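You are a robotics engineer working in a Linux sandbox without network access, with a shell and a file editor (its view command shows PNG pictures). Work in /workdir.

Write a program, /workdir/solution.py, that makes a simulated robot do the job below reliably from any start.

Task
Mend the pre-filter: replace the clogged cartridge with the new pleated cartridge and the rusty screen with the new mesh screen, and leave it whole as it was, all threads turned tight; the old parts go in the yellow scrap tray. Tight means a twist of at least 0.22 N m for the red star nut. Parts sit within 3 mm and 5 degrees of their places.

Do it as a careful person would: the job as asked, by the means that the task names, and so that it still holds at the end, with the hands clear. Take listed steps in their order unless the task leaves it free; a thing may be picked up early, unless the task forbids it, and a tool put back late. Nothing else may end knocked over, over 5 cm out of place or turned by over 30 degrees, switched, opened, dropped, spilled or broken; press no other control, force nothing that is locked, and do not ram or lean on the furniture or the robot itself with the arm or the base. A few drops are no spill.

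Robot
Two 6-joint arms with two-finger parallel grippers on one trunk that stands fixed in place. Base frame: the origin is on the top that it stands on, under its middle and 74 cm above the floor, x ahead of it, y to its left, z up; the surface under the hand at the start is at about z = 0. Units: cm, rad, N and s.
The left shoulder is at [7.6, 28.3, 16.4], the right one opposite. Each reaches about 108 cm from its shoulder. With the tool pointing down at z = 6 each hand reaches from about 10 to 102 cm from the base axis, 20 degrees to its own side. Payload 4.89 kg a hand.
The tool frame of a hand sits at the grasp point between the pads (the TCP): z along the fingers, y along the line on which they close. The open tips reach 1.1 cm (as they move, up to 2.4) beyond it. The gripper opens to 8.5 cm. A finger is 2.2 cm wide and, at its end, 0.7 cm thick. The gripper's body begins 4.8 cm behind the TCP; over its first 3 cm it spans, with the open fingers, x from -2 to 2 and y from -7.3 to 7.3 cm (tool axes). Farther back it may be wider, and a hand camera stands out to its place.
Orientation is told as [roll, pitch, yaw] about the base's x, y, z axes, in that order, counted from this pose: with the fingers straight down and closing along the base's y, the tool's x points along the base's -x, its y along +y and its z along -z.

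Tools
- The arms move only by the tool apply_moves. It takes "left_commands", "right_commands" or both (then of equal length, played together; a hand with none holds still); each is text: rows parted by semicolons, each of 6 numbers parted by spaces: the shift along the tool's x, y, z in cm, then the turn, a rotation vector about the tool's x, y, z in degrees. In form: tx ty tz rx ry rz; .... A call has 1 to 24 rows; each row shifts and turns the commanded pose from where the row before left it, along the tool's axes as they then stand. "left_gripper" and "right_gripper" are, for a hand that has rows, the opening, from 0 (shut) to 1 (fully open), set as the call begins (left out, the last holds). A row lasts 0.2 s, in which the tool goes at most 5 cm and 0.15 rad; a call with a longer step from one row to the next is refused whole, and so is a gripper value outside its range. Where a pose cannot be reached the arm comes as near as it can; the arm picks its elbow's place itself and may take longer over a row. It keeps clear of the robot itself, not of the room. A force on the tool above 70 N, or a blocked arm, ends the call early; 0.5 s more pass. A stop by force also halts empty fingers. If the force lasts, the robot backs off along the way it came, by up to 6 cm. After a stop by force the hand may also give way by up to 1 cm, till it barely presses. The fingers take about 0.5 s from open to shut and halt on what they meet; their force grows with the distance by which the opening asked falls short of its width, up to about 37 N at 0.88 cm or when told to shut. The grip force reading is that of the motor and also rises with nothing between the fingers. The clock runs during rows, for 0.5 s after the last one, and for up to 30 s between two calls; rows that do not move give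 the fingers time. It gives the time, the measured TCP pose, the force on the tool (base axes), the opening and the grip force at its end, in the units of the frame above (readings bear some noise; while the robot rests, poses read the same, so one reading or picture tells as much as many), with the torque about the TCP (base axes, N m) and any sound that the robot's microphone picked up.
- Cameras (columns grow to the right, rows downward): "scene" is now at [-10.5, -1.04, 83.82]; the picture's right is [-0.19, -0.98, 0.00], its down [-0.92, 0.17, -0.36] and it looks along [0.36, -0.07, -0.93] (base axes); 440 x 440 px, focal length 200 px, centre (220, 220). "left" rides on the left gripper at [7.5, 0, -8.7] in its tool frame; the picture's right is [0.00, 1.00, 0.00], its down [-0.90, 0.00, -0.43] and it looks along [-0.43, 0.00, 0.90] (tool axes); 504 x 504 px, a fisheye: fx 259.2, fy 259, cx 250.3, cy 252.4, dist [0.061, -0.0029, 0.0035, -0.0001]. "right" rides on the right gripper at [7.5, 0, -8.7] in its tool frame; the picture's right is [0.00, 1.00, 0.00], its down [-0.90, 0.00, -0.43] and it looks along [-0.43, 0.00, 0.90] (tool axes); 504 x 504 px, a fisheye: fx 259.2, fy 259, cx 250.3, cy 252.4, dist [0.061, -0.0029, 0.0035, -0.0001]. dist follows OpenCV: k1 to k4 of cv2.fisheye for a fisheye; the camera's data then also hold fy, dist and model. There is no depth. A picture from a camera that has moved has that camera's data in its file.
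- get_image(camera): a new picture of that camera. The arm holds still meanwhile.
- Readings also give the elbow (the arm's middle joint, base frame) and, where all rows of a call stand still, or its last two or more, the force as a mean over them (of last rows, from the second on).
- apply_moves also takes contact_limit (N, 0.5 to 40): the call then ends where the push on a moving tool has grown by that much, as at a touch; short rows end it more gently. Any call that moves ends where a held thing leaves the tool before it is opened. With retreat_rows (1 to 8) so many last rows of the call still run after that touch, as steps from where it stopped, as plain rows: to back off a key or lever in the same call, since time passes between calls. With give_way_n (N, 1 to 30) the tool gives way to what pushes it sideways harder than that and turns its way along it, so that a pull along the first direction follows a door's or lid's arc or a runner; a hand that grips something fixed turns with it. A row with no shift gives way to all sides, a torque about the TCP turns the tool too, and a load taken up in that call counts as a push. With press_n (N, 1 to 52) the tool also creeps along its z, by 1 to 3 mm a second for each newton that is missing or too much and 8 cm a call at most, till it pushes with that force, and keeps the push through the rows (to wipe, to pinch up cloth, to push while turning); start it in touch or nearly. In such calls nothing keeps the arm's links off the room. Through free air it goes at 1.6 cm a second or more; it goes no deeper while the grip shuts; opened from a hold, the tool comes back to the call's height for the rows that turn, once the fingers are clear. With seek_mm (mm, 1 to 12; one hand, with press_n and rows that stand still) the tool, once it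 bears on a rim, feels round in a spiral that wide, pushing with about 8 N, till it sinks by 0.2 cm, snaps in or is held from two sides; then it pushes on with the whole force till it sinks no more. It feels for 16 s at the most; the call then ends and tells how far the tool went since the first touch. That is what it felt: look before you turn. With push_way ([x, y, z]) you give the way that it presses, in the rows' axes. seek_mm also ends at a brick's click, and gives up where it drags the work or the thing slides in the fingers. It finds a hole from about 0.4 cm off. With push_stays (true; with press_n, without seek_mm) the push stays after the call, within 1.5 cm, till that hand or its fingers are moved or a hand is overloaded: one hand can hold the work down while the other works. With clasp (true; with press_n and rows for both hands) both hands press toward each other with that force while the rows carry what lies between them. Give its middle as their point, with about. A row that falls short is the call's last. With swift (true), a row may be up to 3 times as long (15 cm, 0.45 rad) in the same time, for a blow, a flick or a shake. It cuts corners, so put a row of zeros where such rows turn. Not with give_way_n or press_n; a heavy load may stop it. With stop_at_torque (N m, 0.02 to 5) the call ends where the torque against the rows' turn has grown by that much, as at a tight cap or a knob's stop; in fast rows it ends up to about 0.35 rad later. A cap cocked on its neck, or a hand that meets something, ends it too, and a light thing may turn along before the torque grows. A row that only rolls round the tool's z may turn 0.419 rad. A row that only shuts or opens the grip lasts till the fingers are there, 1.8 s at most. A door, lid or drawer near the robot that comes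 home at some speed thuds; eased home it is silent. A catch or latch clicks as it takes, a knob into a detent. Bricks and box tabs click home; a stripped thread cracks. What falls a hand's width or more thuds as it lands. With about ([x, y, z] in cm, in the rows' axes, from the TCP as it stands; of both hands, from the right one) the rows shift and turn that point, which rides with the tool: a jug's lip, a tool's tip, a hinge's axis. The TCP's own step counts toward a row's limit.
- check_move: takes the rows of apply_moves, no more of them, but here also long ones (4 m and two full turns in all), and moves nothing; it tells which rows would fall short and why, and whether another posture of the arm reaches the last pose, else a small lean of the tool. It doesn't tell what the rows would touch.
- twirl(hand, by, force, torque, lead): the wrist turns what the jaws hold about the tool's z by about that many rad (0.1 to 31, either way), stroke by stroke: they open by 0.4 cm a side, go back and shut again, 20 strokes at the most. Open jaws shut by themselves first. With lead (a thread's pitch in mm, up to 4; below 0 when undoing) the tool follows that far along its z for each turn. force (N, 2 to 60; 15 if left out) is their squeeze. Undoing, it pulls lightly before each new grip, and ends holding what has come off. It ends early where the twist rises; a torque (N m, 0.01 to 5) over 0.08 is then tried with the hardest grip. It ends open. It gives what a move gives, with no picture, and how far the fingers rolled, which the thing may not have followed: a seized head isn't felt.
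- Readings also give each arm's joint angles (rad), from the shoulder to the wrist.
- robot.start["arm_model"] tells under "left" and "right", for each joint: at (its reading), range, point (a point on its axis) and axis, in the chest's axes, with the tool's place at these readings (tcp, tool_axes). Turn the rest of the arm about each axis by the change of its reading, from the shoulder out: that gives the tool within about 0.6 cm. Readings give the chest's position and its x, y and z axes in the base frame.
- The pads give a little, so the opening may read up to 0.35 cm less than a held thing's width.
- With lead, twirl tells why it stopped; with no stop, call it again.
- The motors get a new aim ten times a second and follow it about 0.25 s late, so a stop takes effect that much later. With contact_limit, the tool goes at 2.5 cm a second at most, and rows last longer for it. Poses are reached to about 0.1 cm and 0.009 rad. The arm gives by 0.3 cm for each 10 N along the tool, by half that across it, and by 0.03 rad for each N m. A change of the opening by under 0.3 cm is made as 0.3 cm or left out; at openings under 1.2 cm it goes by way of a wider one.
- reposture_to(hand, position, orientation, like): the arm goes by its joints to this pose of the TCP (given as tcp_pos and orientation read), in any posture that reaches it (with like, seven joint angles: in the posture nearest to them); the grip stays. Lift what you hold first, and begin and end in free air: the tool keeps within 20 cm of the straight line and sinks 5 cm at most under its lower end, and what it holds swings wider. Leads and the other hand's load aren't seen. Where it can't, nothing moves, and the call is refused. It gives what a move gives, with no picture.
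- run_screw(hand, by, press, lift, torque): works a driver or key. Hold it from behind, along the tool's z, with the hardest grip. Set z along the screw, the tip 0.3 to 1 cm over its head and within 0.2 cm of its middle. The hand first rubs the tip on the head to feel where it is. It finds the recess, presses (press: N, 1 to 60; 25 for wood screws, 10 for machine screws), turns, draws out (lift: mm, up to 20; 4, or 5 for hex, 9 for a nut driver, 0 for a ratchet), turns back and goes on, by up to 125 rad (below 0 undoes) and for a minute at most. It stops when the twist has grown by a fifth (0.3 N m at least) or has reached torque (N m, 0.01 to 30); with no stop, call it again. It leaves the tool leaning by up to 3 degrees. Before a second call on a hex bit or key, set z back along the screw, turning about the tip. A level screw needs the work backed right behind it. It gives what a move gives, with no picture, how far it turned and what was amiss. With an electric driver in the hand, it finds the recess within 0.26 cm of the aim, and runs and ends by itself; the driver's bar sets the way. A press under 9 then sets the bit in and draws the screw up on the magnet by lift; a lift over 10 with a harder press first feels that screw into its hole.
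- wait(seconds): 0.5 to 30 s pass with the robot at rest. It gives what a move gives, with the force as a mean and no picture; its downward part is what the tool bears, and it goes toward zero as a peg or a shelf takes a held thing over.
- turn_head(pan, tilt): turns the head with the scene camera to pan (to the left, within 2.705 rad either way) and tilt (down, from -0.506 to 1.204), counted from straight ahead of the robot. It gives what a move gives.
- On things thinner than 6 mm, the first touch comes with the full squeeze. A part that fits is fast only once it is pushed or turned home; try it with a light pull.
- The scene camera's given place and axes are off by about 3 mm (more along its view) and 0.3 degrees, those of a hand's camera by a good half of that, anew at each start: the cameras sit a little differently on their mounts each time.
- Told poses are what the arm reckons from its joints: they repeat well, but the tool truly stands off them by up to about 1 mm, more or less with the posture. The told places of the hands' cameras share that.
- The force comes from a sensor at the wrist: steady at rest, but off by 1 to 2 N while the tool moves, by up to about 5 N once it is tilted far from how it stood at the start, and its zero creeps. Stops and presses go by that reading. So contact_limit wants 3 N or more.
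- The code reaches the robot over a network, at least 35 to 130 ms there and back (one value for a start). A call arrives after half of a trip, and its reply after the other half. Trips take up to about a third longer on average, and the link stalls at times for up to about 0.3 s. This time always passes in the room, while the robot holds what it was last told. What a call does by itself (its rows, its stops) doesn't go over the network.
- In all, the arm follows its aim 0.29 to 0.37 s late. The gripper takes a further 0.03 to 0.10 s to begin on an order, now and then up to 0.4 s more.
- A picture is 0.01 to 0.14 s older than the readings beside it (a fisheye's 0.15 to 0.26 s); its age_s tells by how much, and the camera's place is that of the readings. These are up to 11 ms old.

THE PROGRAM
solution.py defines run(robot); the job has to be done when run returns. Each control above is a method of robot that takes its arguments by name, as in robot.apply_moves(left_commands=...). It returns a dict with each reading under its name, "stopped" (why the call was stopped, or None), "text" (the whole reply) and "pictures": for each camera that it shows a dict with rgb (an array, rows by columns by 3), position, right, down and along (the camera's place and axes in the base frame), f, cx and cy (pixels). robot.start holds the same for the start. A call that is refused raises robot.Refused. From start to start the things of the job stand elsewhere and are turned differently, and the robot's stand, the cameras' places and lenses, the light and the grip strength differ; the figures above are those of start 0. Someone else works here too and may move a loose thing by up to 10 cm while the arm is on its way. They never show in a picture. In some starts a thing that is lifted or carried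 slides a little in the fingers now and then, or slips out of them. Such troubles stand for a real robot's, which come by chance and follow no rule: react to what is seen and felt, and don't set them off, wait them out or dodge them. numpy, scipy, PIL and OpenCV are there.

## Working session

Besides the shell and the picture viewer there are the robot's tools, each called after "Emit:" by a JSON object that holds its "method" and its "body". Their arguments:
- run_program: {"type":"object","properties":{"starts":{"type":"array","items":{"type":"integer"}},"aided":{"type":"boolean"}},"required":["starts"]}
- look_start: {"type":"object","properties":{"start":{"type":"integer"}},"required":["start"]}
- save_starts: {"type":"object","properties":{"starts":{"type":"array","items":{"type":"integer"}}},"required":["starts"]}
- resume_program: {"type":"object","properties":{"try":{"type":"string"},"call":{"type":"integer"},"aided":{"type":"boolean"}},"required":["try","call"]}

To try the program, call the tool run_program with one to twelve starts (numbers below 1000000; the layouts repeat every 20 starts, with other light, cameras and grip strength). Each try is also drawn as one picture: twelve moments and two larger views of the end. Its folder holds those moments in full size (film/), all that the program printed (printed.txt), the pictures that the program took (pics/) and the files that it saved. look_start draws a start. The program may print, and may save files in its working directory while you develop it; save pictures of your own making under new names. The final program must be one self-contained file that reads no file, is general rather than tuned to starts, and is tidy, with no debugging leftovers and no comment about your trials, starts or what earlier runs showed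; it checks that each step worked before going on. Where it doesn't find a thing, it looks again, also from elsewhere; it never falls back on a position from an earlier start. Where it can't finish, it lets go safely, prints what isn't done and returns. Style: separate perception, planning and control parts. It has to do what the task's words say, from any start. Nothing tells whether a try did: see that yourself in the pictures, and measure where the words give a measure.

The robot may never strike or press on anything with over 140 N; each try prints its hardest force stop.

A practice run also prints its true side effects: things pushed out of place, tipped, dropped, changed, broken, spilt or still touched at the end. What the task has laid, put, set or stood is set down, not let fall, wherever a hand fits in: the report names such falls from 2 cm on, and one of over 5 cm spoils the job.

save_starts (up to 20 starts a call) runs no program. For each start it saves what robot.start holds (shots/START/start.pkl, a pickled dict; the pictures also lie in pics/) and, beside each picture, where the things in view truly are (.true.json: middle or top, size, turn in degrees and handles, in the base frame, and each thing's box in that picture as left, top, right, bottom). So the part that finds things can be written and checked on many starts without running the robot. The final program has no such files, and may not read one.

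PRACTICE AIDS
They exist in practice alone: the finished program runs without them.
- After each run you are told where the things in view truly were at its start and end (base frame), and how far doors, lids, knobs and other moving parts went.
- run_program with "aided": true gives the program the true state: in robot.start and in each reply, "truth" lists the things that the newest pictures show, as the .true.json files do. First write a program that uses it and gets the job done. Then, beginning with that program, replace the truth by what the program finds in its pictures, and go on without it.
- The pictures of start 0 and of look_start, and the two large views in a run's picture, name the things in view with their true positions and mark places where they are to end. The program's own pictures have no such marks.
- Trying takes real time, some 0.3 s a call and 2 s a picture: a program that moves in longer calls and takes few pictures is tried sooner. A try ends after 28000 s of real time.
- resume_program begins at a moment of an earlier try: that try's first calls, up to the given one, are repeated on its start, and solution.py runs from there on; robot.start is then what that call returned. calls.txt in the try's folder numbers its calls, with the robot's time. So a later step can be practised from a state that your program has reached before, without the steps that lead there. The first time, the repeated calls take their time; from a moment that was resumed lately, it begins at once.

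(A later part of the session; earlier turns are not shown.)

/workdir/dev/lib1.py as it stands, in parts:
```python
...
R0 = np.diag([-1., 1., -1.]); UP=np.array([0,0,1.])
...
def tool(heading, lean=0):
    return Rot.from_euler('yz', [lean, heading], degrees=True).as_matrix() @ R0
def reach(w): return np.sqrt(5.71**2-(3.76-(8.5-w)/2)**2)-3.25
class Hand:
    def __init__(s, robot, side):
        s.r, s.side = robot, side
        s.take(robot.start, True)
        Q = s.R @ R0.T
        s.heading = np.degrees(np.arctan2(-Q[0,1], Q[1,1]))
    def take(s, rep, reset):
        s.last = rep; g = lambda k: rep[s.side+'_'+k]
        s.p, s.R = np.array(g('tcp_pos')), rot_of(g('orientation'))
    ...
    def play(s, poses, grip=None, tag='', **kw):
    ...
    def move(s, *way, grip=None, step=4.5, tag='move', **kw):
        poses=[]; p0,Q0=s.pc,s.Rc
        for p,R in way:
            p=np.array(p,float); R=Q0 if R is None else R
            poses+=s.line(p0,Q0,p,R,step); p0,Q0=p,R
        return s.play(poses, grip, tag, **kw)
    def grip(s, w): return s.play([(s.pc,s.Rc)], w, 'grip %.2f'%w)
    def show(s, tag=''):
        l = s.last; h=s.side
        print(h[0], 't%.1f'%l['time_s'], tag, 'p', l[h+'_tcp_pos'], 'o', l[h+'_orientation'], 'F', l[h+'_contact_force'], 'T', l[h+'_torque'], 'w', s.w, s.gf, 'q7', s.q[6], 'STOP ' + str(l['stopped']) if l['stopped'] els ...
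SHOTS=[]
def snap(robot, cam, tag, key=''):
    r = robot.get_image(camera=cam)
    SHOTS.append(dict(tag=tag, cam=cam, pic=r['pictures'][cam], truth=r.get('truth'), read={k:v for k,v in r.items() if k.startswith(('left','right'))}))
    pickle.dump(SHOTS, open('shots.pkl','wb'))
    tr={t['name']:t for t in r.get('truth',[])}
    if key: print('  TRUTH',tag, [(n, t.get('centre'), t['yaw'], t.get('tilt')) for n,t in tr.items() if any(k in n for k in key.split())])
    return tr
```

```bash
cd /workdir/dev && python3 - <<'EOF'
s=open('lib1.py').read()
s=s.replace("class Hand:","import builtins\nLOG=open('log.txt','w')\ndef print(*a): builtins.print(*a,file=LOG,flush=True)\nnp.set_printoptions(suppress=True)\nclass Hand:")
s=s.replace("'STOP ' + str(l['stopped']) if","'STOP ' + str(l['stopped'])[:70] if").replace("'chest','head'))","'chest','head','stopped in'))")
s=s.replace("    pickle.dump(SHOTS, open('shots.pkl','wb'))\n","")
open('lib1.py','w').write(s)
EOF
cat > e6.py <<'EOF'
STROKE=6/7*360
def V(*a): return np.array(a,float)
def spin(L,h0,h1,dz,**kw):
    n=int(np.ceil(abs(h1-h0)/kw.pop('rate',22))); p=L.pc.copy()
    return L.play([(p+UP*dz*(i+1)/n,tool(h0+(h1-h0)*(i+1)/n)) for i in range(n)],tag='spin',**kw)
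def run(robot):
    try: job(robot)
    finally: pickle.dump(SHOTS, open('shots.pkl','wb'))
def job(robot):
    t0=time.time()
    L,R=Hand(robot,'left'),Hand(robot,'right')
    R.move(([R.p[0],R.p[1],42],None),([38,-50,42],tool(0)))
    L.move(([L.p[0],L.p[1],38],None),([26,14,36],tool(0)))
    tr=snap(robot,'left','survey'); tr.update(snap(robot,'scene','scene'))
    c=V(*tr['red star nut']['centre']); A=V(c[0],c[1],0)
    def at(P,z): return V(P[0],P[1],z)
    def tcp(cross,Q): return cross-0.24*Q[:,2]
    Q=tool(0,40)
    L.move((tcp(at(A,24),Q),Q)); snap(robot,'left','nut top')
    L.move((at(A,24),tool(0)),(at(A,24),tool(-100))); snap(robot,'left','nut hover')
    HA=-205; HB=HA+STROKE
    spin(L,-100,HA,0); snap(robot,'left','nut hover')
    L.move((at(A,18.95),None),grip=5.2,step=3)
    for k in range(12):
        L.grip(0)
        if k==0: snap(robot,'left','nut grip')
        spin(L,HA,HB,0.107)
        if k>=5:
            z=L.pc.copy()
            if not L.move((z+UP*0.6,None),contact_limit=5,step=0.2,tag='pull'): break
            L.move((z,None))
        L.grip(5.2); spin(L,HB,HA,0)
    snap(robot,'left','nut held','nut')
    L.move((at(A,23),None)); spin(L,HB,0,0); snap(robot,'left','nut held','nut')
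    park={'nut':V(31,c[1]-7,0),'collar':V(31,c[1]-14,0),'dome':V(31,c[1]-25,0)}
    def down(P,z,grip,top):
        L.move((at(P,z+1.2),None)); L.move((at(P,z-0.8),None),contact_limit=4,step=0.3,tag='touch'); L.grip(grip)
        L.move((at(P,z+7),None)); 
    L.move((at(park['nut'],23),None)); down(park['nut'],2.6,5.5,23); snap(robot,'left','nut parked','nut')
    L.move((at(park['nut'],24),None),(at(A,24),None),grip=4.4); snap(robot,'left','collar hover','collar')
    L.move((at(A,17.9),None),step=3); snap(robot,'left','collar pre'); L.grip(0); snap(robot,'left','collar grip','collar')
    L.move((at(A,22),None),step=2); snap(robot,'left','collar held','collar')
    L.move((at(park['collar'],22),None)); down(park['collar'],2.6,4.4,23); snap(robot,'left','collar parked','collar')
    L.move((at(park['collar'],24),None),(at(A,24),None),grip=7.5); snap(robot,'left','dome hover','dome')
    L.move((at(A,14.3),None),step=3); snap(robot,'left','dome pre'); L.grip(0); snap(robot,'left','dome grip','dome')
    L.move((at(A,18),None),step=0.5,contact_limit=25); L.move((at(A,29),None),step=2); snap(robot,'left','dome held','dome screen cartridge')
    L.move((at(park['dome'],29),None)); snap(robot,'left','dome held','dome'); down(park['dome'],9.7,7.5,29); snap(robot,'left','dome parked','dome'); snap(robot,'scene','parked')
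    L.move((at(park['dome'],26),None)); snap(robot,'left','dome parked')
    T=V(*tr['scrap tray']['top'])
    for name,top,hgt,sink,dia,spot in (('rusty screen',14.6,4.5,1.3,4.0,T+V(-3.5,0,0)),('clogged cartridge',10.1,5.5,1.6,4.4,T+V(3.5,0,0))):
        Q=tool(0,40); z=top-sink
        L.move((tcp(at(A,26),Q),Q),(tcp(at(A,20.5),Q),Q),grip=dia+2); snap(robot,'left',name+' hover',name)
        L.move((tcp(at(A,z),Q),Q),contact_limit=8,step=0.5); snap(robot,'left',name+' pre',name)
        L.grip(0); snap(robot,'left',name+' grip',name)
        L.move((tcp(at(A,18.7+hgt-sink),Q),Q),contact_limit=25,step=1); snap(robot,'left',name+' held',name)
        Q=tool(60,40)
        L.move((tcp(at(A,26),Q),tool(0,40)),(tcp(at(spot,26),Q),Q)); snap(robot,'left',name+' over tray',name)
        z=1+hgt-sink
        L.move((tcp(at(spot,z+1.2),Q),Q)); L.move((tcp(at(spot,z-0.8),Q),Q),contact_limit=4,step=0.3,tag='touch'); L.grip(dia+1.6)
        L.move((tcp(at(spot,26),Q),Q)); snap(robot,'left',name+' in tray',name)
    Q=tool(0,40)
    L.move((tcp(at(A,26),Q),Q),(tcp(at(A,20.5),Q),Q)); snap(robot,'left','rod')
    for name,top,hgt,sink,dia in (('pleated cartridge',10.1,5.5,1.6,4.4),('mesh screen',14.6,4.5,1.3,4.0)):
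        c=V(*tr[name]['centre']); tilt=tr[name]['tilt']
        head=-40 if c[1]>16 and c[0]<20 else 0
        Al=Rot.from_euler('y',tilt,degrees=True).as_matrix(); Q=Al@tool(head,40); ax=Al@UP
        cross=c+ax*(hgt/2-sink)
        L.move((at(L.pc,26),None),(tcp(at(c,26),Q),tool(head,40)),(tcp(at(c,12),Q),tool(head,40)),grip=dia+2.2); tr.update(snap(robot,'left',name+' hover',name))
        L.move((tcp(cross+ax*4,Q),Q),(tcp(cross,Q),Q),step=2.5); snap(robot,'left',name+' pre',name)
        L.grip(0); snap(robot,'left',name+' grip',name)
        Q=tool(0,40); z=18.5+hgt-sink
        L.move((L.pc+UP*3,None),(at(L.pc,26),tool(head,40)),(tcp(at(A,26),Q),Q),(tcp(at(A,z),Q),Q)); snap(robot,'left',name+' over rod',name)
        st=L.move((tcp(at(A,z-2.2),Q),Q),contact_limit=4,step=0.2,tag='enter'); snap(robot,'left',name+' entered',name)
        if st:
            L.play([(L.pc,L.Rc)]*2,tag='seek',press_n=8,seek_mm=5,push_way=list(L.Rc.T@-UP)); snap(robot,'left',name+' sought',name)
        L.move((tcp(at(A,top-sink-0.8),Q),Q),contact_limit=8,step=0.5,tag='slide'); snap(robot,'left',name+' seated',name)
        L.grip(dia+1.8); L.move((tcp(at(A,20.5),Q),Q),step=3); snap(robot,'left',name+' left',name)
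    for name,full,z0,zs,w in (('dome','clear sight dome',9.7,14.3,7.5),('collar','black sealing collar',2.6,17.9,4.4),('nut','red star nut',2.6,18.9,5.5)):
        P=park[name]
        L.move((at(L.pc,26),None),(at(P,26),tool(0)),(at(P,z0+7),None),grip=w); tr.update(snap(robot,'left',name+' hover2',name))
        c=V(*tr[full]['centre'])
        L.move((at(c,z0),None),step=3); snap(robot,'left',name+' pre2'); L.grip(0); snap(robot,'left',name+' grip2',name)
        zt=29 if name=='dome' else 23
        L.move((at(c,zt),None),(at(A,zt),None)); snap(robot,'left',name+' over rod',name)
        if name=='nut': spin(L,0,HB,0)
        if name!='dome': L.move((at(A,20.8),None))
        st=L.move((at(A,zs-0.6),None),contact_limit=5,step=0.5 if name=='dome' else 0.2,tag='slide'); snap(robot,'left',name+' seated',name)
        if L.p[2]>zs+(1.0 if name=='nut' else 0.3):
            L.play([(L.pc,L.Rc)]*2,tag='seek',press_n=8,seek_mm=5); snap(robot,'left',name+' sought',name)
        if name!='nut':
            L.grip(w); L.move((at(A,24),None),step=3); snap(robot,'left',name+' left',name)
    L.move((L.pc-UP*0.15,None))
    for k in range(12):
        st=spin(L,HB,HA,-0.107,stop_at_torque=0.12); snap(robot,'left','screwing','nut')
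        if st: break
        L.grip(5.2); spin(L,HA,HB,0); L.grip(0)
    for k in range(3):
        Qc=L.Rc@R0.T; hd=np.degrees(np.arctan2(-Qc[0,1],Qc[1,1]))
        print('hd',hd)
        L.play([(L.pc,L.Rc)]*3,tag='hold')
        if abs(L.T[2])>0.28: break
        L.play([(L.pc,L.Rc@Rot.from_euler('z',1.0*(i+1),degrees=True).as_matrix()) for i in range(12)],tag='tight',stop_at_torque=max(0.05,0.3-abs(L.T[2])))
    L.grip(5.5); L.move((at(A,26),None)); snap(robot,'left','end','nut collar dome screen cartridge')
    print('real',time.time()-t0)
EOF
cat lib1.py e6.py > ../solution.py
```

```text
(no output)
```

Emit:
{"method": "run_program", "body": {"starts": [2,5,11,17], "aided": true}}

```text
start 2: the program ran to its end; ended at 384 s after 233 calls; force stops 0; side effects: prefilter old screen was dropped, not set down; picture: runs/007_start2/film.png
truly, at the start (base frame, cm): pleated cartridge middle [28.1, 22.7, 3.2], turned 70.0 degrees; mesh screen middle [10.4, 24.6, 2.9], turned 147.0 degrees; clear sight dome middle [17.0, 0.5, 9.9], turned -90.0 degrees; black sealing collar middle [17.0, 0.5, 15.8], turned -90.0 degrees; red star nut middle [17.0, 0.5, 17.2], turned -90.0 degrees; clogged cartridge middle [17.0, 0.5, 7.4], turned -90.0 degrees; rusty screen middle [17.0, 0.5, 12.4], turned -90.0 degrees; scrap tray top [17.0, -19.0, 1.0], turned -90.0 degrees; pre-filter leaflet middle [48.1, 5.3, 13.3], turned -91.0 degrees
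truly, at the end (base frame, cm): pleated cartridge middle [28.2, 22.7, 3.2], turned 70.0 degrees; mesh screen middle [10.4, 24.6, 2.9], turned 147.0 degrees; clear sight dome middle [30.9, -24.5, 5.4], turned -90.0 degrees; black sealing collar middle [17.0, 0.5, 10.6], turned -90.0 degrees; red star nut middle [17.0, 0.5, 17.2], turned -95.0 degrees; clogged cartridge middle [17.0, 0.5, 7.4], turned -90.0 degrees; rusty screen middle [15.3, -17.6, 3.3], turned -28.0 degrees; scrap tray top [17.0, -19.0, 1.0], turned -90.0 degrees; brass pre-filter head middle [17.0, 0.5, 9.2], turned -90.0 degrees; blue service board middle [17.0, 0.5, 0.3], turned -90.0 degrees; yellow scrap tray middle [17.0, -19.0, 2.1], turned -90.0 degrees; pre-filter leaflet middle [48.1, 5.3, 13.3], turned -91.0 degrees

start 5: the program ran to its end; ended at 360 s after 233 calls; force stops 0; side effects: prefilter old screen was dropped, not set down; picture: runs/007_start5/film.png
truly, at the start (base frame, cm): pleated cartridge middle [9.2, 6.3, 3.4], turned -179.0 degrees; mesh screen middle [12.9, 15.2, 2.9], turned 91.0 degrees; clear sight dome middle [17.0, -4.5, 9.9], turned -90.0 degrees; black sealing collar middle [17.0, -4.5, 15.8], turned -90.0 degrees; red star nut middle [17.0, -4.5, 17.2], turned -90.0 degrees; clogged cartridge middle [17.0, -4.5, 7.4], turned -90.0 degrees; rusty screen middle [17.0, -4.5, 12.4], turned -90.0 degrees; scrap tray top [17.0, -24.0, 1.0], turned -90.0 degrees; pre-filter leaflet middle [45.4, 0.7, 13.3], turned -91.0 degrees
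truly, at the end (base frame, cm): pleated cartridge middle [9.2, 6.3, 3.4], turned -179.0 degrees; mesh screen middle [12.9, 15.2, 2.9], turned 91.0 degrees; clear sight dome middle [31.1, -29.4, 5.4], turned -90.0 degrees; black sealing collar middle [16.9, -4.7, 10.6], turned -91.0 degrees; red star nut middle [17.0, -4.6, 17.2], turned -57.0 degrees; clogged cartridge middle [17.0, -4.6, 7.4], turned -90.0 degrees; rusty screen middle [24.1, -9.4, 2.6], turned 115.0 degrees; scrap tray top [17.0, -24.0, 1.0], turned -90.0 degrees; brass pre-filter head middle [17.0, -4.6, 9.2], turned -90.0 degrees; blue service board middle [17.0, -4.6, 0.3], turned -90.0 degrees; yellow scrap tray middle [17.0, -24.0, 2.1], turned -90.0 degrees; pre-filter leaflet middle [45.4, 0.7, 13.3], turned -91.0 degrees

start 11: the program ran to its end; ended at 365 s after 234 calls; force stops 1, the hardest at 79 N; side effects: none; picture: runs/007_start11/film.png
truly, at the start (base frame, cm): pleated cartridge middle [25.6, 22.7, 3.4], turned 95.0 degrees; mesh screen middle [11.9, 23.9, 2.9], turned -3.0 degrees; clear sight dome middle [17.0, 5.5, 9.9], turned -90.0 degrees; black sealing collar middle [17.0, 5.5, 15.8], turned -90.0 degrees; red star nut middle [17.0, 5.5, 17.2], turned -90.0 degrees; clogged cartridge middle [17.0, 5.5, 7.4], turned -90.0 degrees; rusty screen middle [17.0, 5.5, 12.4], turned -90.0 degrees; scrap tray top [17.0, -14.0, 1.0], turned -90.0 degrees; pre-filter leaflet middle [47.5, 10.3, 13.3], turned -89.0 degrees
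truly, at the end (base frame, cm): pleated cartridge middle [17.3, 24.8, 3.4], turned 89.0 degrees; mesh screen middle [17.1, 5.4, 6.9], turned 45.0 degrees; clear sight dome middle [17.1, 5.4, 9.9], turned -90.0 degrees; black sealing collar middle [17.1, 5.4, 15.8], turned -90.0 degrees; red star nut middle [17.1, 5.5, 17.2], turned -86.0 degrees; clogged cartridge middle [20.7, -13.9, 3.7], turned -34.0 degrees; rusty screen middle [13.5, -13.1, 3.2], turned -26.0 degrees; scrap tray top [17.0, -14.0, 1.0], turned -90.0 degrees; brass pre-filter head middle [17.1, 5.5, 9.2], turned -90.0 degrees; blue service board middle [17.0, 5.5, 0.3], turned -90.0 degrees; yellow scrap tray middle [17.0, -14.0, 2.1], turned -90.0 degrees; pre-filter leaflet middle [47.5, 10.3, 13.3], turned -89.0 degrees

start 17: the program ran to its end; ended at 364 s after 233 calls; force stops 0; side effects: prefilter old screen was dropped, not set down; picture: runs/007_start17/film.png
truly, at the start (base frame, cm): pleated cartridge middle [27.8, 18.3, 3.2], turned 42.0 degrees; mesh screen middle [15.1, 21.4, 2.9], turned -64.0 degrees; clear sight dome middle [17.0, 0.5, 9.9], turned -90.0 degrees; black sealing collar middle [17.0, 0.5, 15.8], turned -90.0 degrees; red star nut middle [17.0, 0.5, 17.2], turned -90.0 degrees; clogged cartridge middle [17.0, 0.5, 7.4], turned -90.0 degrees; rusty screen middle [17.0, 0.5, 12.4], turned -90.0 degrees; scrap tray top [17.0, -19.0, 1.0], turned -90.0 degrees; pre-filter leaflet middle [49.4, 4.8, 13.3], turned -86.0 degrees
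truly, at the end (base frame, cm): pleated cartridge middle [27.8, 18.2, 3.2], turned 42.0 degrees; mesh screen middle [15.1, 21.4, 2.9], turned -64.0 degrees; clear sight dome middle [31.0, -24.5, 5.4], turned -90.0 degrees; black sealing collar middle [17.2, 0.3, 10.6], turned -91.0 degrees; red star nut middle [17.1, 0.4, 17.2], turned -94.0 degrees; clogged cartridge middle [17.2, 0.4, 7.4], turned -91.0 degrees; rusty screen middle [14.7, -17.6, 3.3], turned -33.0 degrees; scrap tray top [17.0, -19.0, 1.0], turned -90.0 degrees; brass pre-filter head middle [17.1, 0.4, 9.2], turned -91.0 degrees; blue service board middle [17.0, 0.4, 0.3], turned -90.0 degrees; yellow scrap tray middle [17.0, -19.0, 2.1], turned -90.0 degrees; pre-filter leaflet middle [49.4, 4.8, 13.3], turned -86.0 degrees
```

```bash
cd /workdir/runs; cat > ../dev/lg.sh <<'EOF'
#!/bin/bash
# compact log view: lg.sh run from to
sed -n "$2,$3p" /workdir/runs/$1/log.txt | sed -e 's/ o \[[^]]*\]//' -e 's/, /,/g' -e 's/  */ /g' -e 's/STOP stopped in row \([0-9]*\) (left hand): /STOP\1 /' | cut -c1-${4:-170}
EOF
chmod +x ../dev/lg.sh; ../dev/lg.sh 007_start2 22 92
```

```text
l t54.7 spin err [ 0. -0.05 0.23] p [17.0,0.45,19.61] F [-0.1,-0.7,0.0] T [0.08,-0.02,0.0] w 5.25 0.0 q7 -2.588 
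l t56.5 grip 0.00 err [ 0.02 -0.02 0.22] p [17.02,0.48,19.6] F [0.0,-0.5,0.0] T [0.07,-0.02,-0.01] w 3.59 37.3 q7 -2.587 
l t60.2 spin err [ 0.01 -0.03 0.24] p [17.01,0.47,19.72] F [0.1,-0.1,0.3] T [0.03,-0.02,-0.04] w 3.59 37.0 q7 2.8 
l t61.4 grip 5.20 err [ 0.01 -0.03 0.23] p [17.01,0.47,19.71] F [-0.2,-0.6,-0.2] T [0.08,-0.02,-0.01] w 5.14 0.1 q7 2.8 
l t65.1 spin err [ 0. -0.05 0.27] p [17.0,0.45,19.75] F [0.2,-0.4,-0.1] T [0.07,0.05,-0.01] w 5.14 0.0 q7 -2.587 
l t66.9 grip 0.00 err [ 0.01 -0.03 0.28] p [17.01,0.47,19.76] F [0.1,-0.3,0.3] T [0.07,0.02,-0.02] w 3.59 37.6 q7 -2.588 
l t70.6 spin err [ 0. -0.04 0.28] p [17.0,0.46,19.87] F [0.2,-0.4,0.3] T [0.06,0.0,-0.05] w 3.59 37.8 q7 2.8 
l t71.8 pull err [ 0. -0.04 -0.32] p [17.0,0.46,19.87] F [-0.1,-0.1,-0.5] T [0.06,0.02,0.01] w 3.59 37.4 q7 2.8 STOP3 the force on the tool changed by as much 
l t72.8 move err [ 0. -0.04 0.27] p [17.0,0.46,19.86] F [-1.0,1.5,7.3] T [0.1,0.05,0.01] w 3.59 38.0 q7 2.8 
l t74.3 grip 5.20 err [ 0. -0.04 0.27] p [17.0,0.46,19.86] F [-0.1,-0.5,0.1] T [0.05,-0.01,-0.02] w 5.29 0.0 q7 2.8 
l t78.1 spin err [-0.02 -0.05 -0.02] p [16.98,0.45,19.57] F [-0.1,-0.5,0.1] T [0.07,-0.03,0.02] w 5.29 0.0 q7 -2.585 
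l t79.5 grip 0.00 err [ 0. -0.03 -0.01] p [17.0,0.47,19.58] F [0.1,-0.5,0.5] T [0.09,-0.01,0.01] w 3.51 38.1 q7 -2.583 
l t83.2 spin err [-0.01 -0.04 0.11] p [16.99,0.46,19.81] F [-0.1,-0.6,-0.4] T [0.09,0.0,-0.01] w 3.51 38.1 q7 2.801 
l t84.7 pull err [ 0. -0.05 0.08] p [17.0,0.45,20.38] F [0.1,-0.7,-0.6] T [0.11,0.02,-0.01] w 3.51 37.5 q7 2.801 
 TRUTH nut held [('red star nut',[17.0,0.5,18.6],-89.0,0)]
l t85.8 move err [-0.04 -0.01 0.03] p [16.96,0.49,23.03] F [0.5,-0.2,-0.2] T [0.03,0.06,-0.02] w 3.51 38.1 q7 2.801 
l t87.5 spin err [-0.05 -0.01 0.02] p [16.95,0.49,23.02] F [0.3,-0.4,-0.2] T [0.07,0.04,0.0] w 3.51 38.0 q7 0.997 
 TRUTH nut held [('red star nut',[17.0,0.5,21.3],168.0,1)]
l t89.2 move err [ 0.07 -0.04 0.12] p [31.07,-6.54,23.12] F [0.0,-0.4,-0.2] T [0.04,-0.01,0.02] w 3.51 38.0 q7 0.85 
l t90.9 move err [ 0.02 -0.06 0.12] p [31.02,-6.56,3.92] F [-0.2,-0.5,0.4] T [0.09,-0.04,0.02] w 3.51 37.7 q7 0.852 
l t92.9 touch err [ 0.03 -0.03 0.88] p [31.03,-6.53,2.68] F [0.3,-0.7,0.9] T [0.05,0.07,0.04] w 3.51 37.6 q7 0.85 STOP7 the force on the tool changed by as much 
l t94.0 grip 5.50 err [0. 0. 0.] p [31.03,-6.53,2.68] F [0.1,-0.4,0.5] T [0.05,0.01,0.04] w 5.48 0.0 q7 0.85 
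l t95.2 move err [ 0.03 -0.01 0.01] p [31.03,-6.51,9.61] F [0.2,-0.6,-0.2] T [0.08,0.02,-0.01] w 5.48 0.0 q7 0.852 
 TRUTH nut parked [('red star nut',[31.0,-6.5,0.9],168.0,0)]
l t97.7 move err [-0.08 0.06 -0.14] p [16.92,0.56,23.86] F [0.3,-0.7,-0.3] T [0.09,0.06,0.01] w 4.4 0.1 q7 1.0 
 TRUTH collar hover [('black sealing collar',[17.0,0.5,15.8],-90.0,0)]
l t99.2 move err [-0.04 0.02 -0.04] p [16.96,0.52,17.86] F [0.0,-0.1,0.5] T [0.01,0.0,0.02] w 4.4 0.1 q7 0.998 
l t100.4 grip 0.00 err [-0.03 0.02 -0.01] p [16.97,0.52,17.89] F [0.3,0.2,0.7] T [-0.01,0.03,0.01] w 2.59 37.5 q7 0.998 
 TRUTH collar grip [('black sealing collar',[17.0,0.5,15.8],-90.0,0)]
l t101.8 move err [-0.03 0.02 -0.04] p [16.97,0.52,21.96] F [-0.1,-0.3,-0.3] T [0.04,-0.01,-0.01] w 2.59 37.9 q7 0.998 
 TRUTH collar held [('black sealing collar',[17.0,0.5,19.9],-90.0,0)]
l t103.7 move err [ 0.02 -0.03 -0.07] p [31.02,-13.53,21.93] F [0.0,-0.1,0.2] T [0.01,0.01,0.0] w 2.59 37.7 q7 0.93 
l t105.4 move err [ 0.05 0.01 -0.01] p [31.05,-13.49,3.79] F [-0.2,-0.3,-0.1] T [0.04,-0.03,0.03] w 2.59 38.1 q7 0.929 
l t107.3 touch err [0.03 0.01 0.78] p [31.03,-13.49,2.58] F [-0.1,-0.5,1.7] T [0.06,-0.02,0.01] w 2.59 37.4 q7 0.929 STOP7 the force on the tool changed by as much 
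l t108.5 grip 4.40 err [-0.01 0. -0.01] p [31.02,-13.49,2.57] F [-0.2,-0.7,0.7] T [0.1,-0.01,0.02] w 4.4 0.0 q7 0.929 
l t109.7 move err [0.01 0.02 0. ] p [31.01,-13.48,9.6] F [-0.3,-0.7,-0.1] T [0.09,-0.04,-0.02] w 4.4 0.1 q7 0.93 
 TRUTH collar parked [('black sealing collar',[31.1,-13.5,0.5],-90.0,0)]
l t112.3 move err [-0.12 0.04 -0.01] p [16.88,0.54,23.99] F [-0.1,-0.5,0.2] T [0.09,-0.03,0.01] w 7.47 0.0 q7 1.0 
 TRUTH dome hover [('clear sight dome',[17.0,0.5,10.0],-90.0,0)]
l t114.0 move err [-0.04 0.01 -0.02] p [16.96,0.51,14.28] F [0.1,-0.6,0.9] T [0.1,0.0,0.02] w 7.47 0.1 q7 0.998 
l t115.8 grip 0.00 err [-0.05 0.01 0.03] p [16.95,0.51,14.33] F [0.2,-0.5,0.5] T [0.07,0.01,0.01] w 5.59 37.0 q7 0.998 
 TRUTH dome grip [('clear sight dome',[17.0,0.5,10.0],-90.0,0)]
l t118.3 move err [-0.07 -0.02 -0.04] p [16.93,0.48,17.96] F [-0.1,-0.5,-1.2] T [0.05,0.01,-0.01] w 5.59 37.6 q7 1.0 
l t120.2 move err [-0.09 0.03 -0.04] p [16.91,0.53,28.96] F [0.1,-0.5,-0.7] T [0.06,0.02,0.0] w 5.59 37.6 q7 1.0 
 TRUTH dome held [('pleated cartridge',[28.1,22.7,3.2],70.0,13),('mesh screen',[10.4,24.6,2.9],147.0,0),('clear sight dome',[16.9,0.5,24.6],-90.0,0),('clogged cartridge',
l t122.5 move err [-0.12 -0.09 0.02] p [30.88,-24.59,29.02] F [-0.3,-0.2,-0.6] T [0.01,-0.04,0.01] w 5.59 37.6 q7 1.028 
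 TRUTH dome held [('clear sight dome',[30.9,-24.6,24.7],-90.0,0)]
l t124.3 move err [-0.1 0.01 -0.03] p [30.9,-24.49,10.87] F [-0.4,0.0,-0.2] T [0.0,-0.05,0.02] w 5.59 37.7 q7 1.026 
l t126.3 touch err [-0.08 -0.01 0.81] p [30.92,-24.51,9.71] F [-0.2,-0.5,0.4] T [0.08,-0.04,0.01] w 5.59 36.9 q7 1.028 STOP7 the force on the tool changed by as much 
l t127.5 grip 7.50 err [ 0. 0. -0.01] p [30.92,-24.51,9.7] F [-0.2,-0.6,0.3] T [0.08,-0.01,0.01] w 7.51 0.0 q7 1.028 
l t128.6 move err [-0.02 0. 0.04] p [30.98,-24.5,16.74] F [0.2,-0.3,-0.1] T [0.03,0.04,-0.02] w 7.51 0.1 q7 1.026 
 TRUTH dome parked [('clear sight dome',[30.9,-24.5,5.4],-90.0,0)]
l t130.2 move err [0. 0.04 0.01] p [31.0,-24.46,26.01] F [0.1,-0.4,0.2] T [0.05,0.02,-0.02] w 7.51 0.1 q7 1.026 
l t132.9 move err [ 0.05 -0.01 -0.02] p [17.2,0.49,20.66] F [0.7,0.7,0.3] T [-0.08,0.06,0.07] w 5.99 0.0 q7 0.593 
 TRUTH rusty screen hover [('mesh screen',[10.4,24.6,2.9],147.0,0),('rusty screen',[17.0,0.5,12.4],-90.0,0)]
l t136.7 move err [ 0.06 -0.04 -0.02] p [17.21,0.46,13.46] F [0.7,0.8,0.6] T [-0.11,0.04,0.07] w 5.99 0.1 q7 0.595 
 TRUTH rusty screen pre [('mesh screen',[10.4,24.6,2.9],147.0,0),('rusty screen',[17.0,0.5,12.4],-90.0,0)]
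l t138.2 grip 0.00 err [0.09 0. 0.01] p [17.24,0.5,13.49] F [0.4,0.9,3.8] T [-0.06,0.13,0.08] w 4.0 37.8 q7 0.595 
 TRUTH rusty screen grip [('mesh screen',[10.4,24.6,2.9],147.0,0),('rusty screen',[17.0,0.5,12.3],-90.0,0)]
l t142.4 move err [ 0.02 0.01 -0.1 ] p [17.17,0.51,21.98] F [0.2,0.6,-0.5] T [-0.07,0.06,0.03] w 4.0 37.1 q7 0.595 
 TRUTH rusty screen held [('mesh screen',[10.4,24.6,2.9],147.0,0),('rusty screen',[17.0,0.5,20.8],-90.0,0)]
l t145.1 move err [ 0.03 0.01 -0.1 ] p [13.61,-18.86,26.08] F [0.0,-0.3,0.3] T [0.04,0.04,0.0] w 4.0 37.9 q7 2.145 
 TRUTH rusty screen over tray [('mesh screen',[10.4,24.6,2.9],147.0,0),('rusty screen',[13.5,-19.1,24.9],-30.0,0)]
l t146.1 move err [-0.03 0.01 20.25] p [13.55,-18.86,25.83] F [-0.1,-0.5,0.2] T [0.06,0.02,0.0] w 4.0 37.2 q7 2.145 
l t148.2 touch err [-0.03 0.01 22.26] p [13.55,-18.86,25.84] F [-0.1,-0.3,0.0] T [0.03,0.04,0.01] w 4.0 38.0 q7 2.145 
l t149.4 grip 5.60 err [-0.02 -0.02 22.16] p [13.56,-18.89,25.74] F [0.0,-0.2,0.7] T [0.04,0.02,0.02] w 5.62 0.1 q7 2.145 {'heard': 'thud'}
l t150.9 move err [-0.05 0.03 12.76] p [13.53,-18.84,38.94] F [-0.1,-0.3,0.1] T [-0.02,0.04,-0.02] w 5.62 0.0 q7 2.145 
 TRUTH rusty screen in tray [('mesh screen',[10.4,24.6,2.9],147.0,0),('rusty screen',[15.2,-17.6,3.3],-28.0,0)]
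l t153.8 move err [-0. 0. 12.74] p [17.15,0.5,33.42] F [0.9,0.7,0.5] T [-0.09,0.07,0.09] w 6.44 0.1 q7 0.593 
 TRUTH clogged cartridge hover [('pleated cartridge',[28.1,22.7,3.2],70.0,13),('clogged cartridge',[17.0,0.5,7.4],-90.0,0)]
l t159.4 move err [ 0.02 0. 12.84] p [17.17,0.5,21.52] F [0.7,0.6,0.2] T [-0.08,0.08,0.06] w 6.44 0.0 q7 0.595 
```

```bash
cd /workdir/runs; ../dev/lg.sh 007_start11 8 20 130;  echo; ../dev/lg.sh 007_start11 82 260 400 | sed -e "s/('rusty screen',[^)]*),*//" -e 's/ q7 [-0-9.]*//' -e 's/err \[[^]]*\] //' -e 's/the force on the tool changed by as much//' | grep -v "hover\|pre" | cut -c1-200 | head -120
```

```text
l t18.7 spin err [ 0.02 -0.07 -0.03] p [17.02,5.43,19.03] F [-0.9,1.1,0.4] T [-0.13,-0.08,-0.04] w 3.36 33.9 q7 2.726 
l t19.8 grip 5.20 err [ 0.02 -0.07 -0.03] p [17.02,5.43,19.03] F [-0.3,0.7,0.4] T [-0.1,-0.05,0.01] w 5.24 0.1 q7 2.726 
l t23.5 spin err [ 0.06 -0.09 -0.01] p [17.06,5.41,19.05] F [0.2,0.1,0.2] T [-0.04,0.01,-0.01] w 5.24 0.0 q7 -2.663 
l t25.2 grip 0.00 err [ 0.07 -0.05 0.01] p [17.07,5.45,19.07] F [0.2,0.1,0.0] T [0.0,0.02,0.0] w 3.32 34.1 q7 -2.663 
l t28.9 spin err [ 0.01 -0.11 -0. ] p [17.01,5.39,19.16] F [0.3,0.6,-0.1] T [-0.05,0.24,-0.05] w 3.32 33.7 q7 2.724 
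l t30.0 grip 5.20 err [ 0.01 -0.12 -0. ] p [17.01,5.38,19.16] F [-0.3,0.1,-0.1] T [-0.04,-0.04,0.0] w 5.24 0.0 q7 2.726 
l t33.7 spin err [-0.02 -0.1 0.03] p [16.98,5.4,19.19] F [0.5,0.5,-0.2] T [-0.08,0.06,0.01] w 5.24 0.0 q7 -2.658 
l t35.4 grip 0.00 err [ 0.01 -0.06 0.05] p [17.01,5.44,19.21] F [0.4,0.4,-0.4] T [-0.04,-0.02,-0.03] w 3.44 33.7 q7 -2.658 
l t39.1 spin err [ 0.01 -0.05 0.07] p [17.01,5.45,19.34] F [0.6,1.2,0.2] T [-0.19,0.02,-0.03] w 3.32 30.8 q7 2.726 
l t40.2 grip 5.20 err [ 0. -0.05 0.06] p [17.0,5.45,19.33] F [0.1,1.4,-0.1] T [-0.21,0.0,0.0] w 5.24 0.1 q7 2.726 
l t43.9 spin err [ 0.04 -0.06 0.09] p [17.04,5.44,19.36] F [0.0,0.6,-0.5] T [-0.09,0.0,0.0] w 5.24 0.0 q7 -2.655 
l t45.6 grip 0.00 err [ 0.04 -0.06 0.1 ] p [17.04,5.44,19.37] F [0.0,0.9,-0.3] T [-0.13,0.0,-0.02] w 3.49 34.0 q7 -2.655 
l t49.3 spin err [ 0.01 -0.09 0.09] p [17.01,5.41,19.47] F [0.4,0.8,-0.1] T [-0.07,-0.08,-0.03] w 3.44 33.2 q7 2.728 

 TRUTH rusty screen held [('mesh screen',[11.9,23.9,2.8],-3.0,0),]
l t143.8 move p [13.53,-13.79,26.11] F [0.8,0.6,-1.3] T [-0.13,0.13,0.0] w 3.96 33.9 
 TRUTH rusty screen over tray [('mesh screen',[11.9,23.9,2.8],-3.0,0),]
l t145.6 move p [13.49,-13.75,5.48] F [0.5,0.6,-0.7] T [-0.07,0.08,0.03] w 3.96 33.3 
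 TRUTH rusty screen in tray [('mesh screen',[11.9,23.9,2.8],-3.0,0),]
 TRUTH clogged cartridge grip [('pleated cartridge',[25.6,22.7,3.3],95.0,0),('clogged cartridge',[17.0,5.5,7.4],-90.0,0)]
 TRUTH clogged cartridge held [('pleated cartridge',[25.6,22.7,3.3],95.0,0),('clogged cartridge',[17.1,5.5,21.4],-90.0,0)]
 TRUTH clogged cartridge over tray [('pleated cartridge',[25.6,22.7,3.3],95.0,0),('clogged cartridge',[20.6,-14.0,24.8],-30.0,0)]
 TRUTH clogged cartridge in tray [('pleated cartridge',[25.6,22.7,3.3],95.0,0),('clogged cartridge',[20.7,-13.9,3.8],-34.0,0)]
 TRUTH pleated cartridge grip [('pleated cartridge',[17.1,25.1,3.4],88.0,0),('clogged cartridge',[20.7,-13.9,3.8],-34.0,0)]
 TRUTH pleated cartridge over rod [('pleated cartridge',[17.1,25.1,3.4],88.0,0),('clogged cartridge',[20.7,-13.9,3.8],-34.0,0)]
 TRUTH pleated cartridge entered [('pleated cartridge',[17.1,25.1,3.4],88.0,0),('clogged cartridge',[20.7,-13.9,3.8],-34.0,0)]
 TRUTH pleated cartridge seated [('pleated cartridge',[17.1,25.1,3.4],88.0,0),('clogged cartridge',[20.7,-13.9,3.8],-34.0,0)]
 TRUTH pleated cartridge left [('pleated cartridge',[17.1,25.1,3.4],88.0,0),('clogged cartridge',[20.7,-13.9,3.8],-34.0,0)]
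 TRUTH mesh screen grip [('mesh screen',[12.1,24.2,2.9],-4.0,0),]
 TRUTH mesh screen over rod [('mesh screen',[17.2,5.5,18.9],38.0,3),]
 TRUTH mesh screen entered [('mesh screen',[17.2,5.5,17.9],38.0,4),]
 TRUTH mesh screen sought [('mesh screen',[17.1,5.4,9.8],38.0,2),]
 TRUTH mesh screen seated [('mesh screen',[17.2,5.4,9.7],38.0,3),]
 TRUTH mesh screen left [('mesh screen',[17.1,5.4,6.9],45.0,0),]
 TRUTH dome grip2 [('clear sight dome',[31.0,-19.4,5.4],-90.0,0)]
 TRUTH dome over rod [('clear sight dome',[17.0,5.5,24.5],-90.0,0)]
 TRUTH dome seated [('clear sight dome',[17.1,5.5,12.5],-90.0,0)]
 TRUTH dome sought [('clear sight dome',[17.1,5.4,9.9],-90.0,0)]
 TRUTH dome left [('clear sight dome',[17.1,5.4,10.0],-90.0,0)]
 TRUTH collar grip2 [('black sealing collar',[31.1,-8.4,0.5],-90.0,0)]
 TRUTH collar over rod [('black sealing collar',[17.0,5.6,20.9],-90.0,0)]
 TRUTH collar seated [('black sealing collar',[17.0,5.5,17.5],-90.0,0)]
 TRUTH collar sought [('black sealing collar',[17.1,5.4,15.8],-90.0,0)]
 TRUTH collar left [('black sealing collar',[17.1,5.4,15.8],-90.0,0)]
 TRUTH nut grip2 [('red star nut',[31.0,-1.5,0.9],177.0,0)]
 TRUTH nut over rod [('red star nut',[17.0,5.5,21.3],177.0,0)]
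 TRUTH nut seated [('red star nut',[17.0,5.5,17.9],-79.0,0)]
 TRUTH screwing [('red star nut',[17.1,5.5,17.8],-28.0,0)]
 TRUTH screwing [('red star nut',[17.1,5.5,17.7],24.0,0)]
 TRUTH screwing [('red star nut',[17.1,5.5,17.6],75.0,0)]
 TRUTH screwing [('red star nut',[17.1,5.5,17.5],132.0,0)]
 TRUTH screwing [('red star nut',[17.1,5.5,17.4],-178.0,0)]
 TRUTH screwing [('red star nut',[17.1,5.5,17.3],-127.0,0)]
 TRUTH screwing [('red star nut',[17.1,5.5,17.2],-75.0,0)]
hd 154.98508358288768
hd 145.47398418371603
hd 144.95832216809828
 TRUTH end [('pleated cartridge',[17.3,24.8,3.4],89.0,0),('mesh screen',[17.1,5.4,6.9],45.0,0),('clear sight dome',[17.1,5.4,9.9],-90.0,0),('black sealing collar',[17.1,5.4,15.8],-90.0,0),('red star n
real 595.16983294487
```

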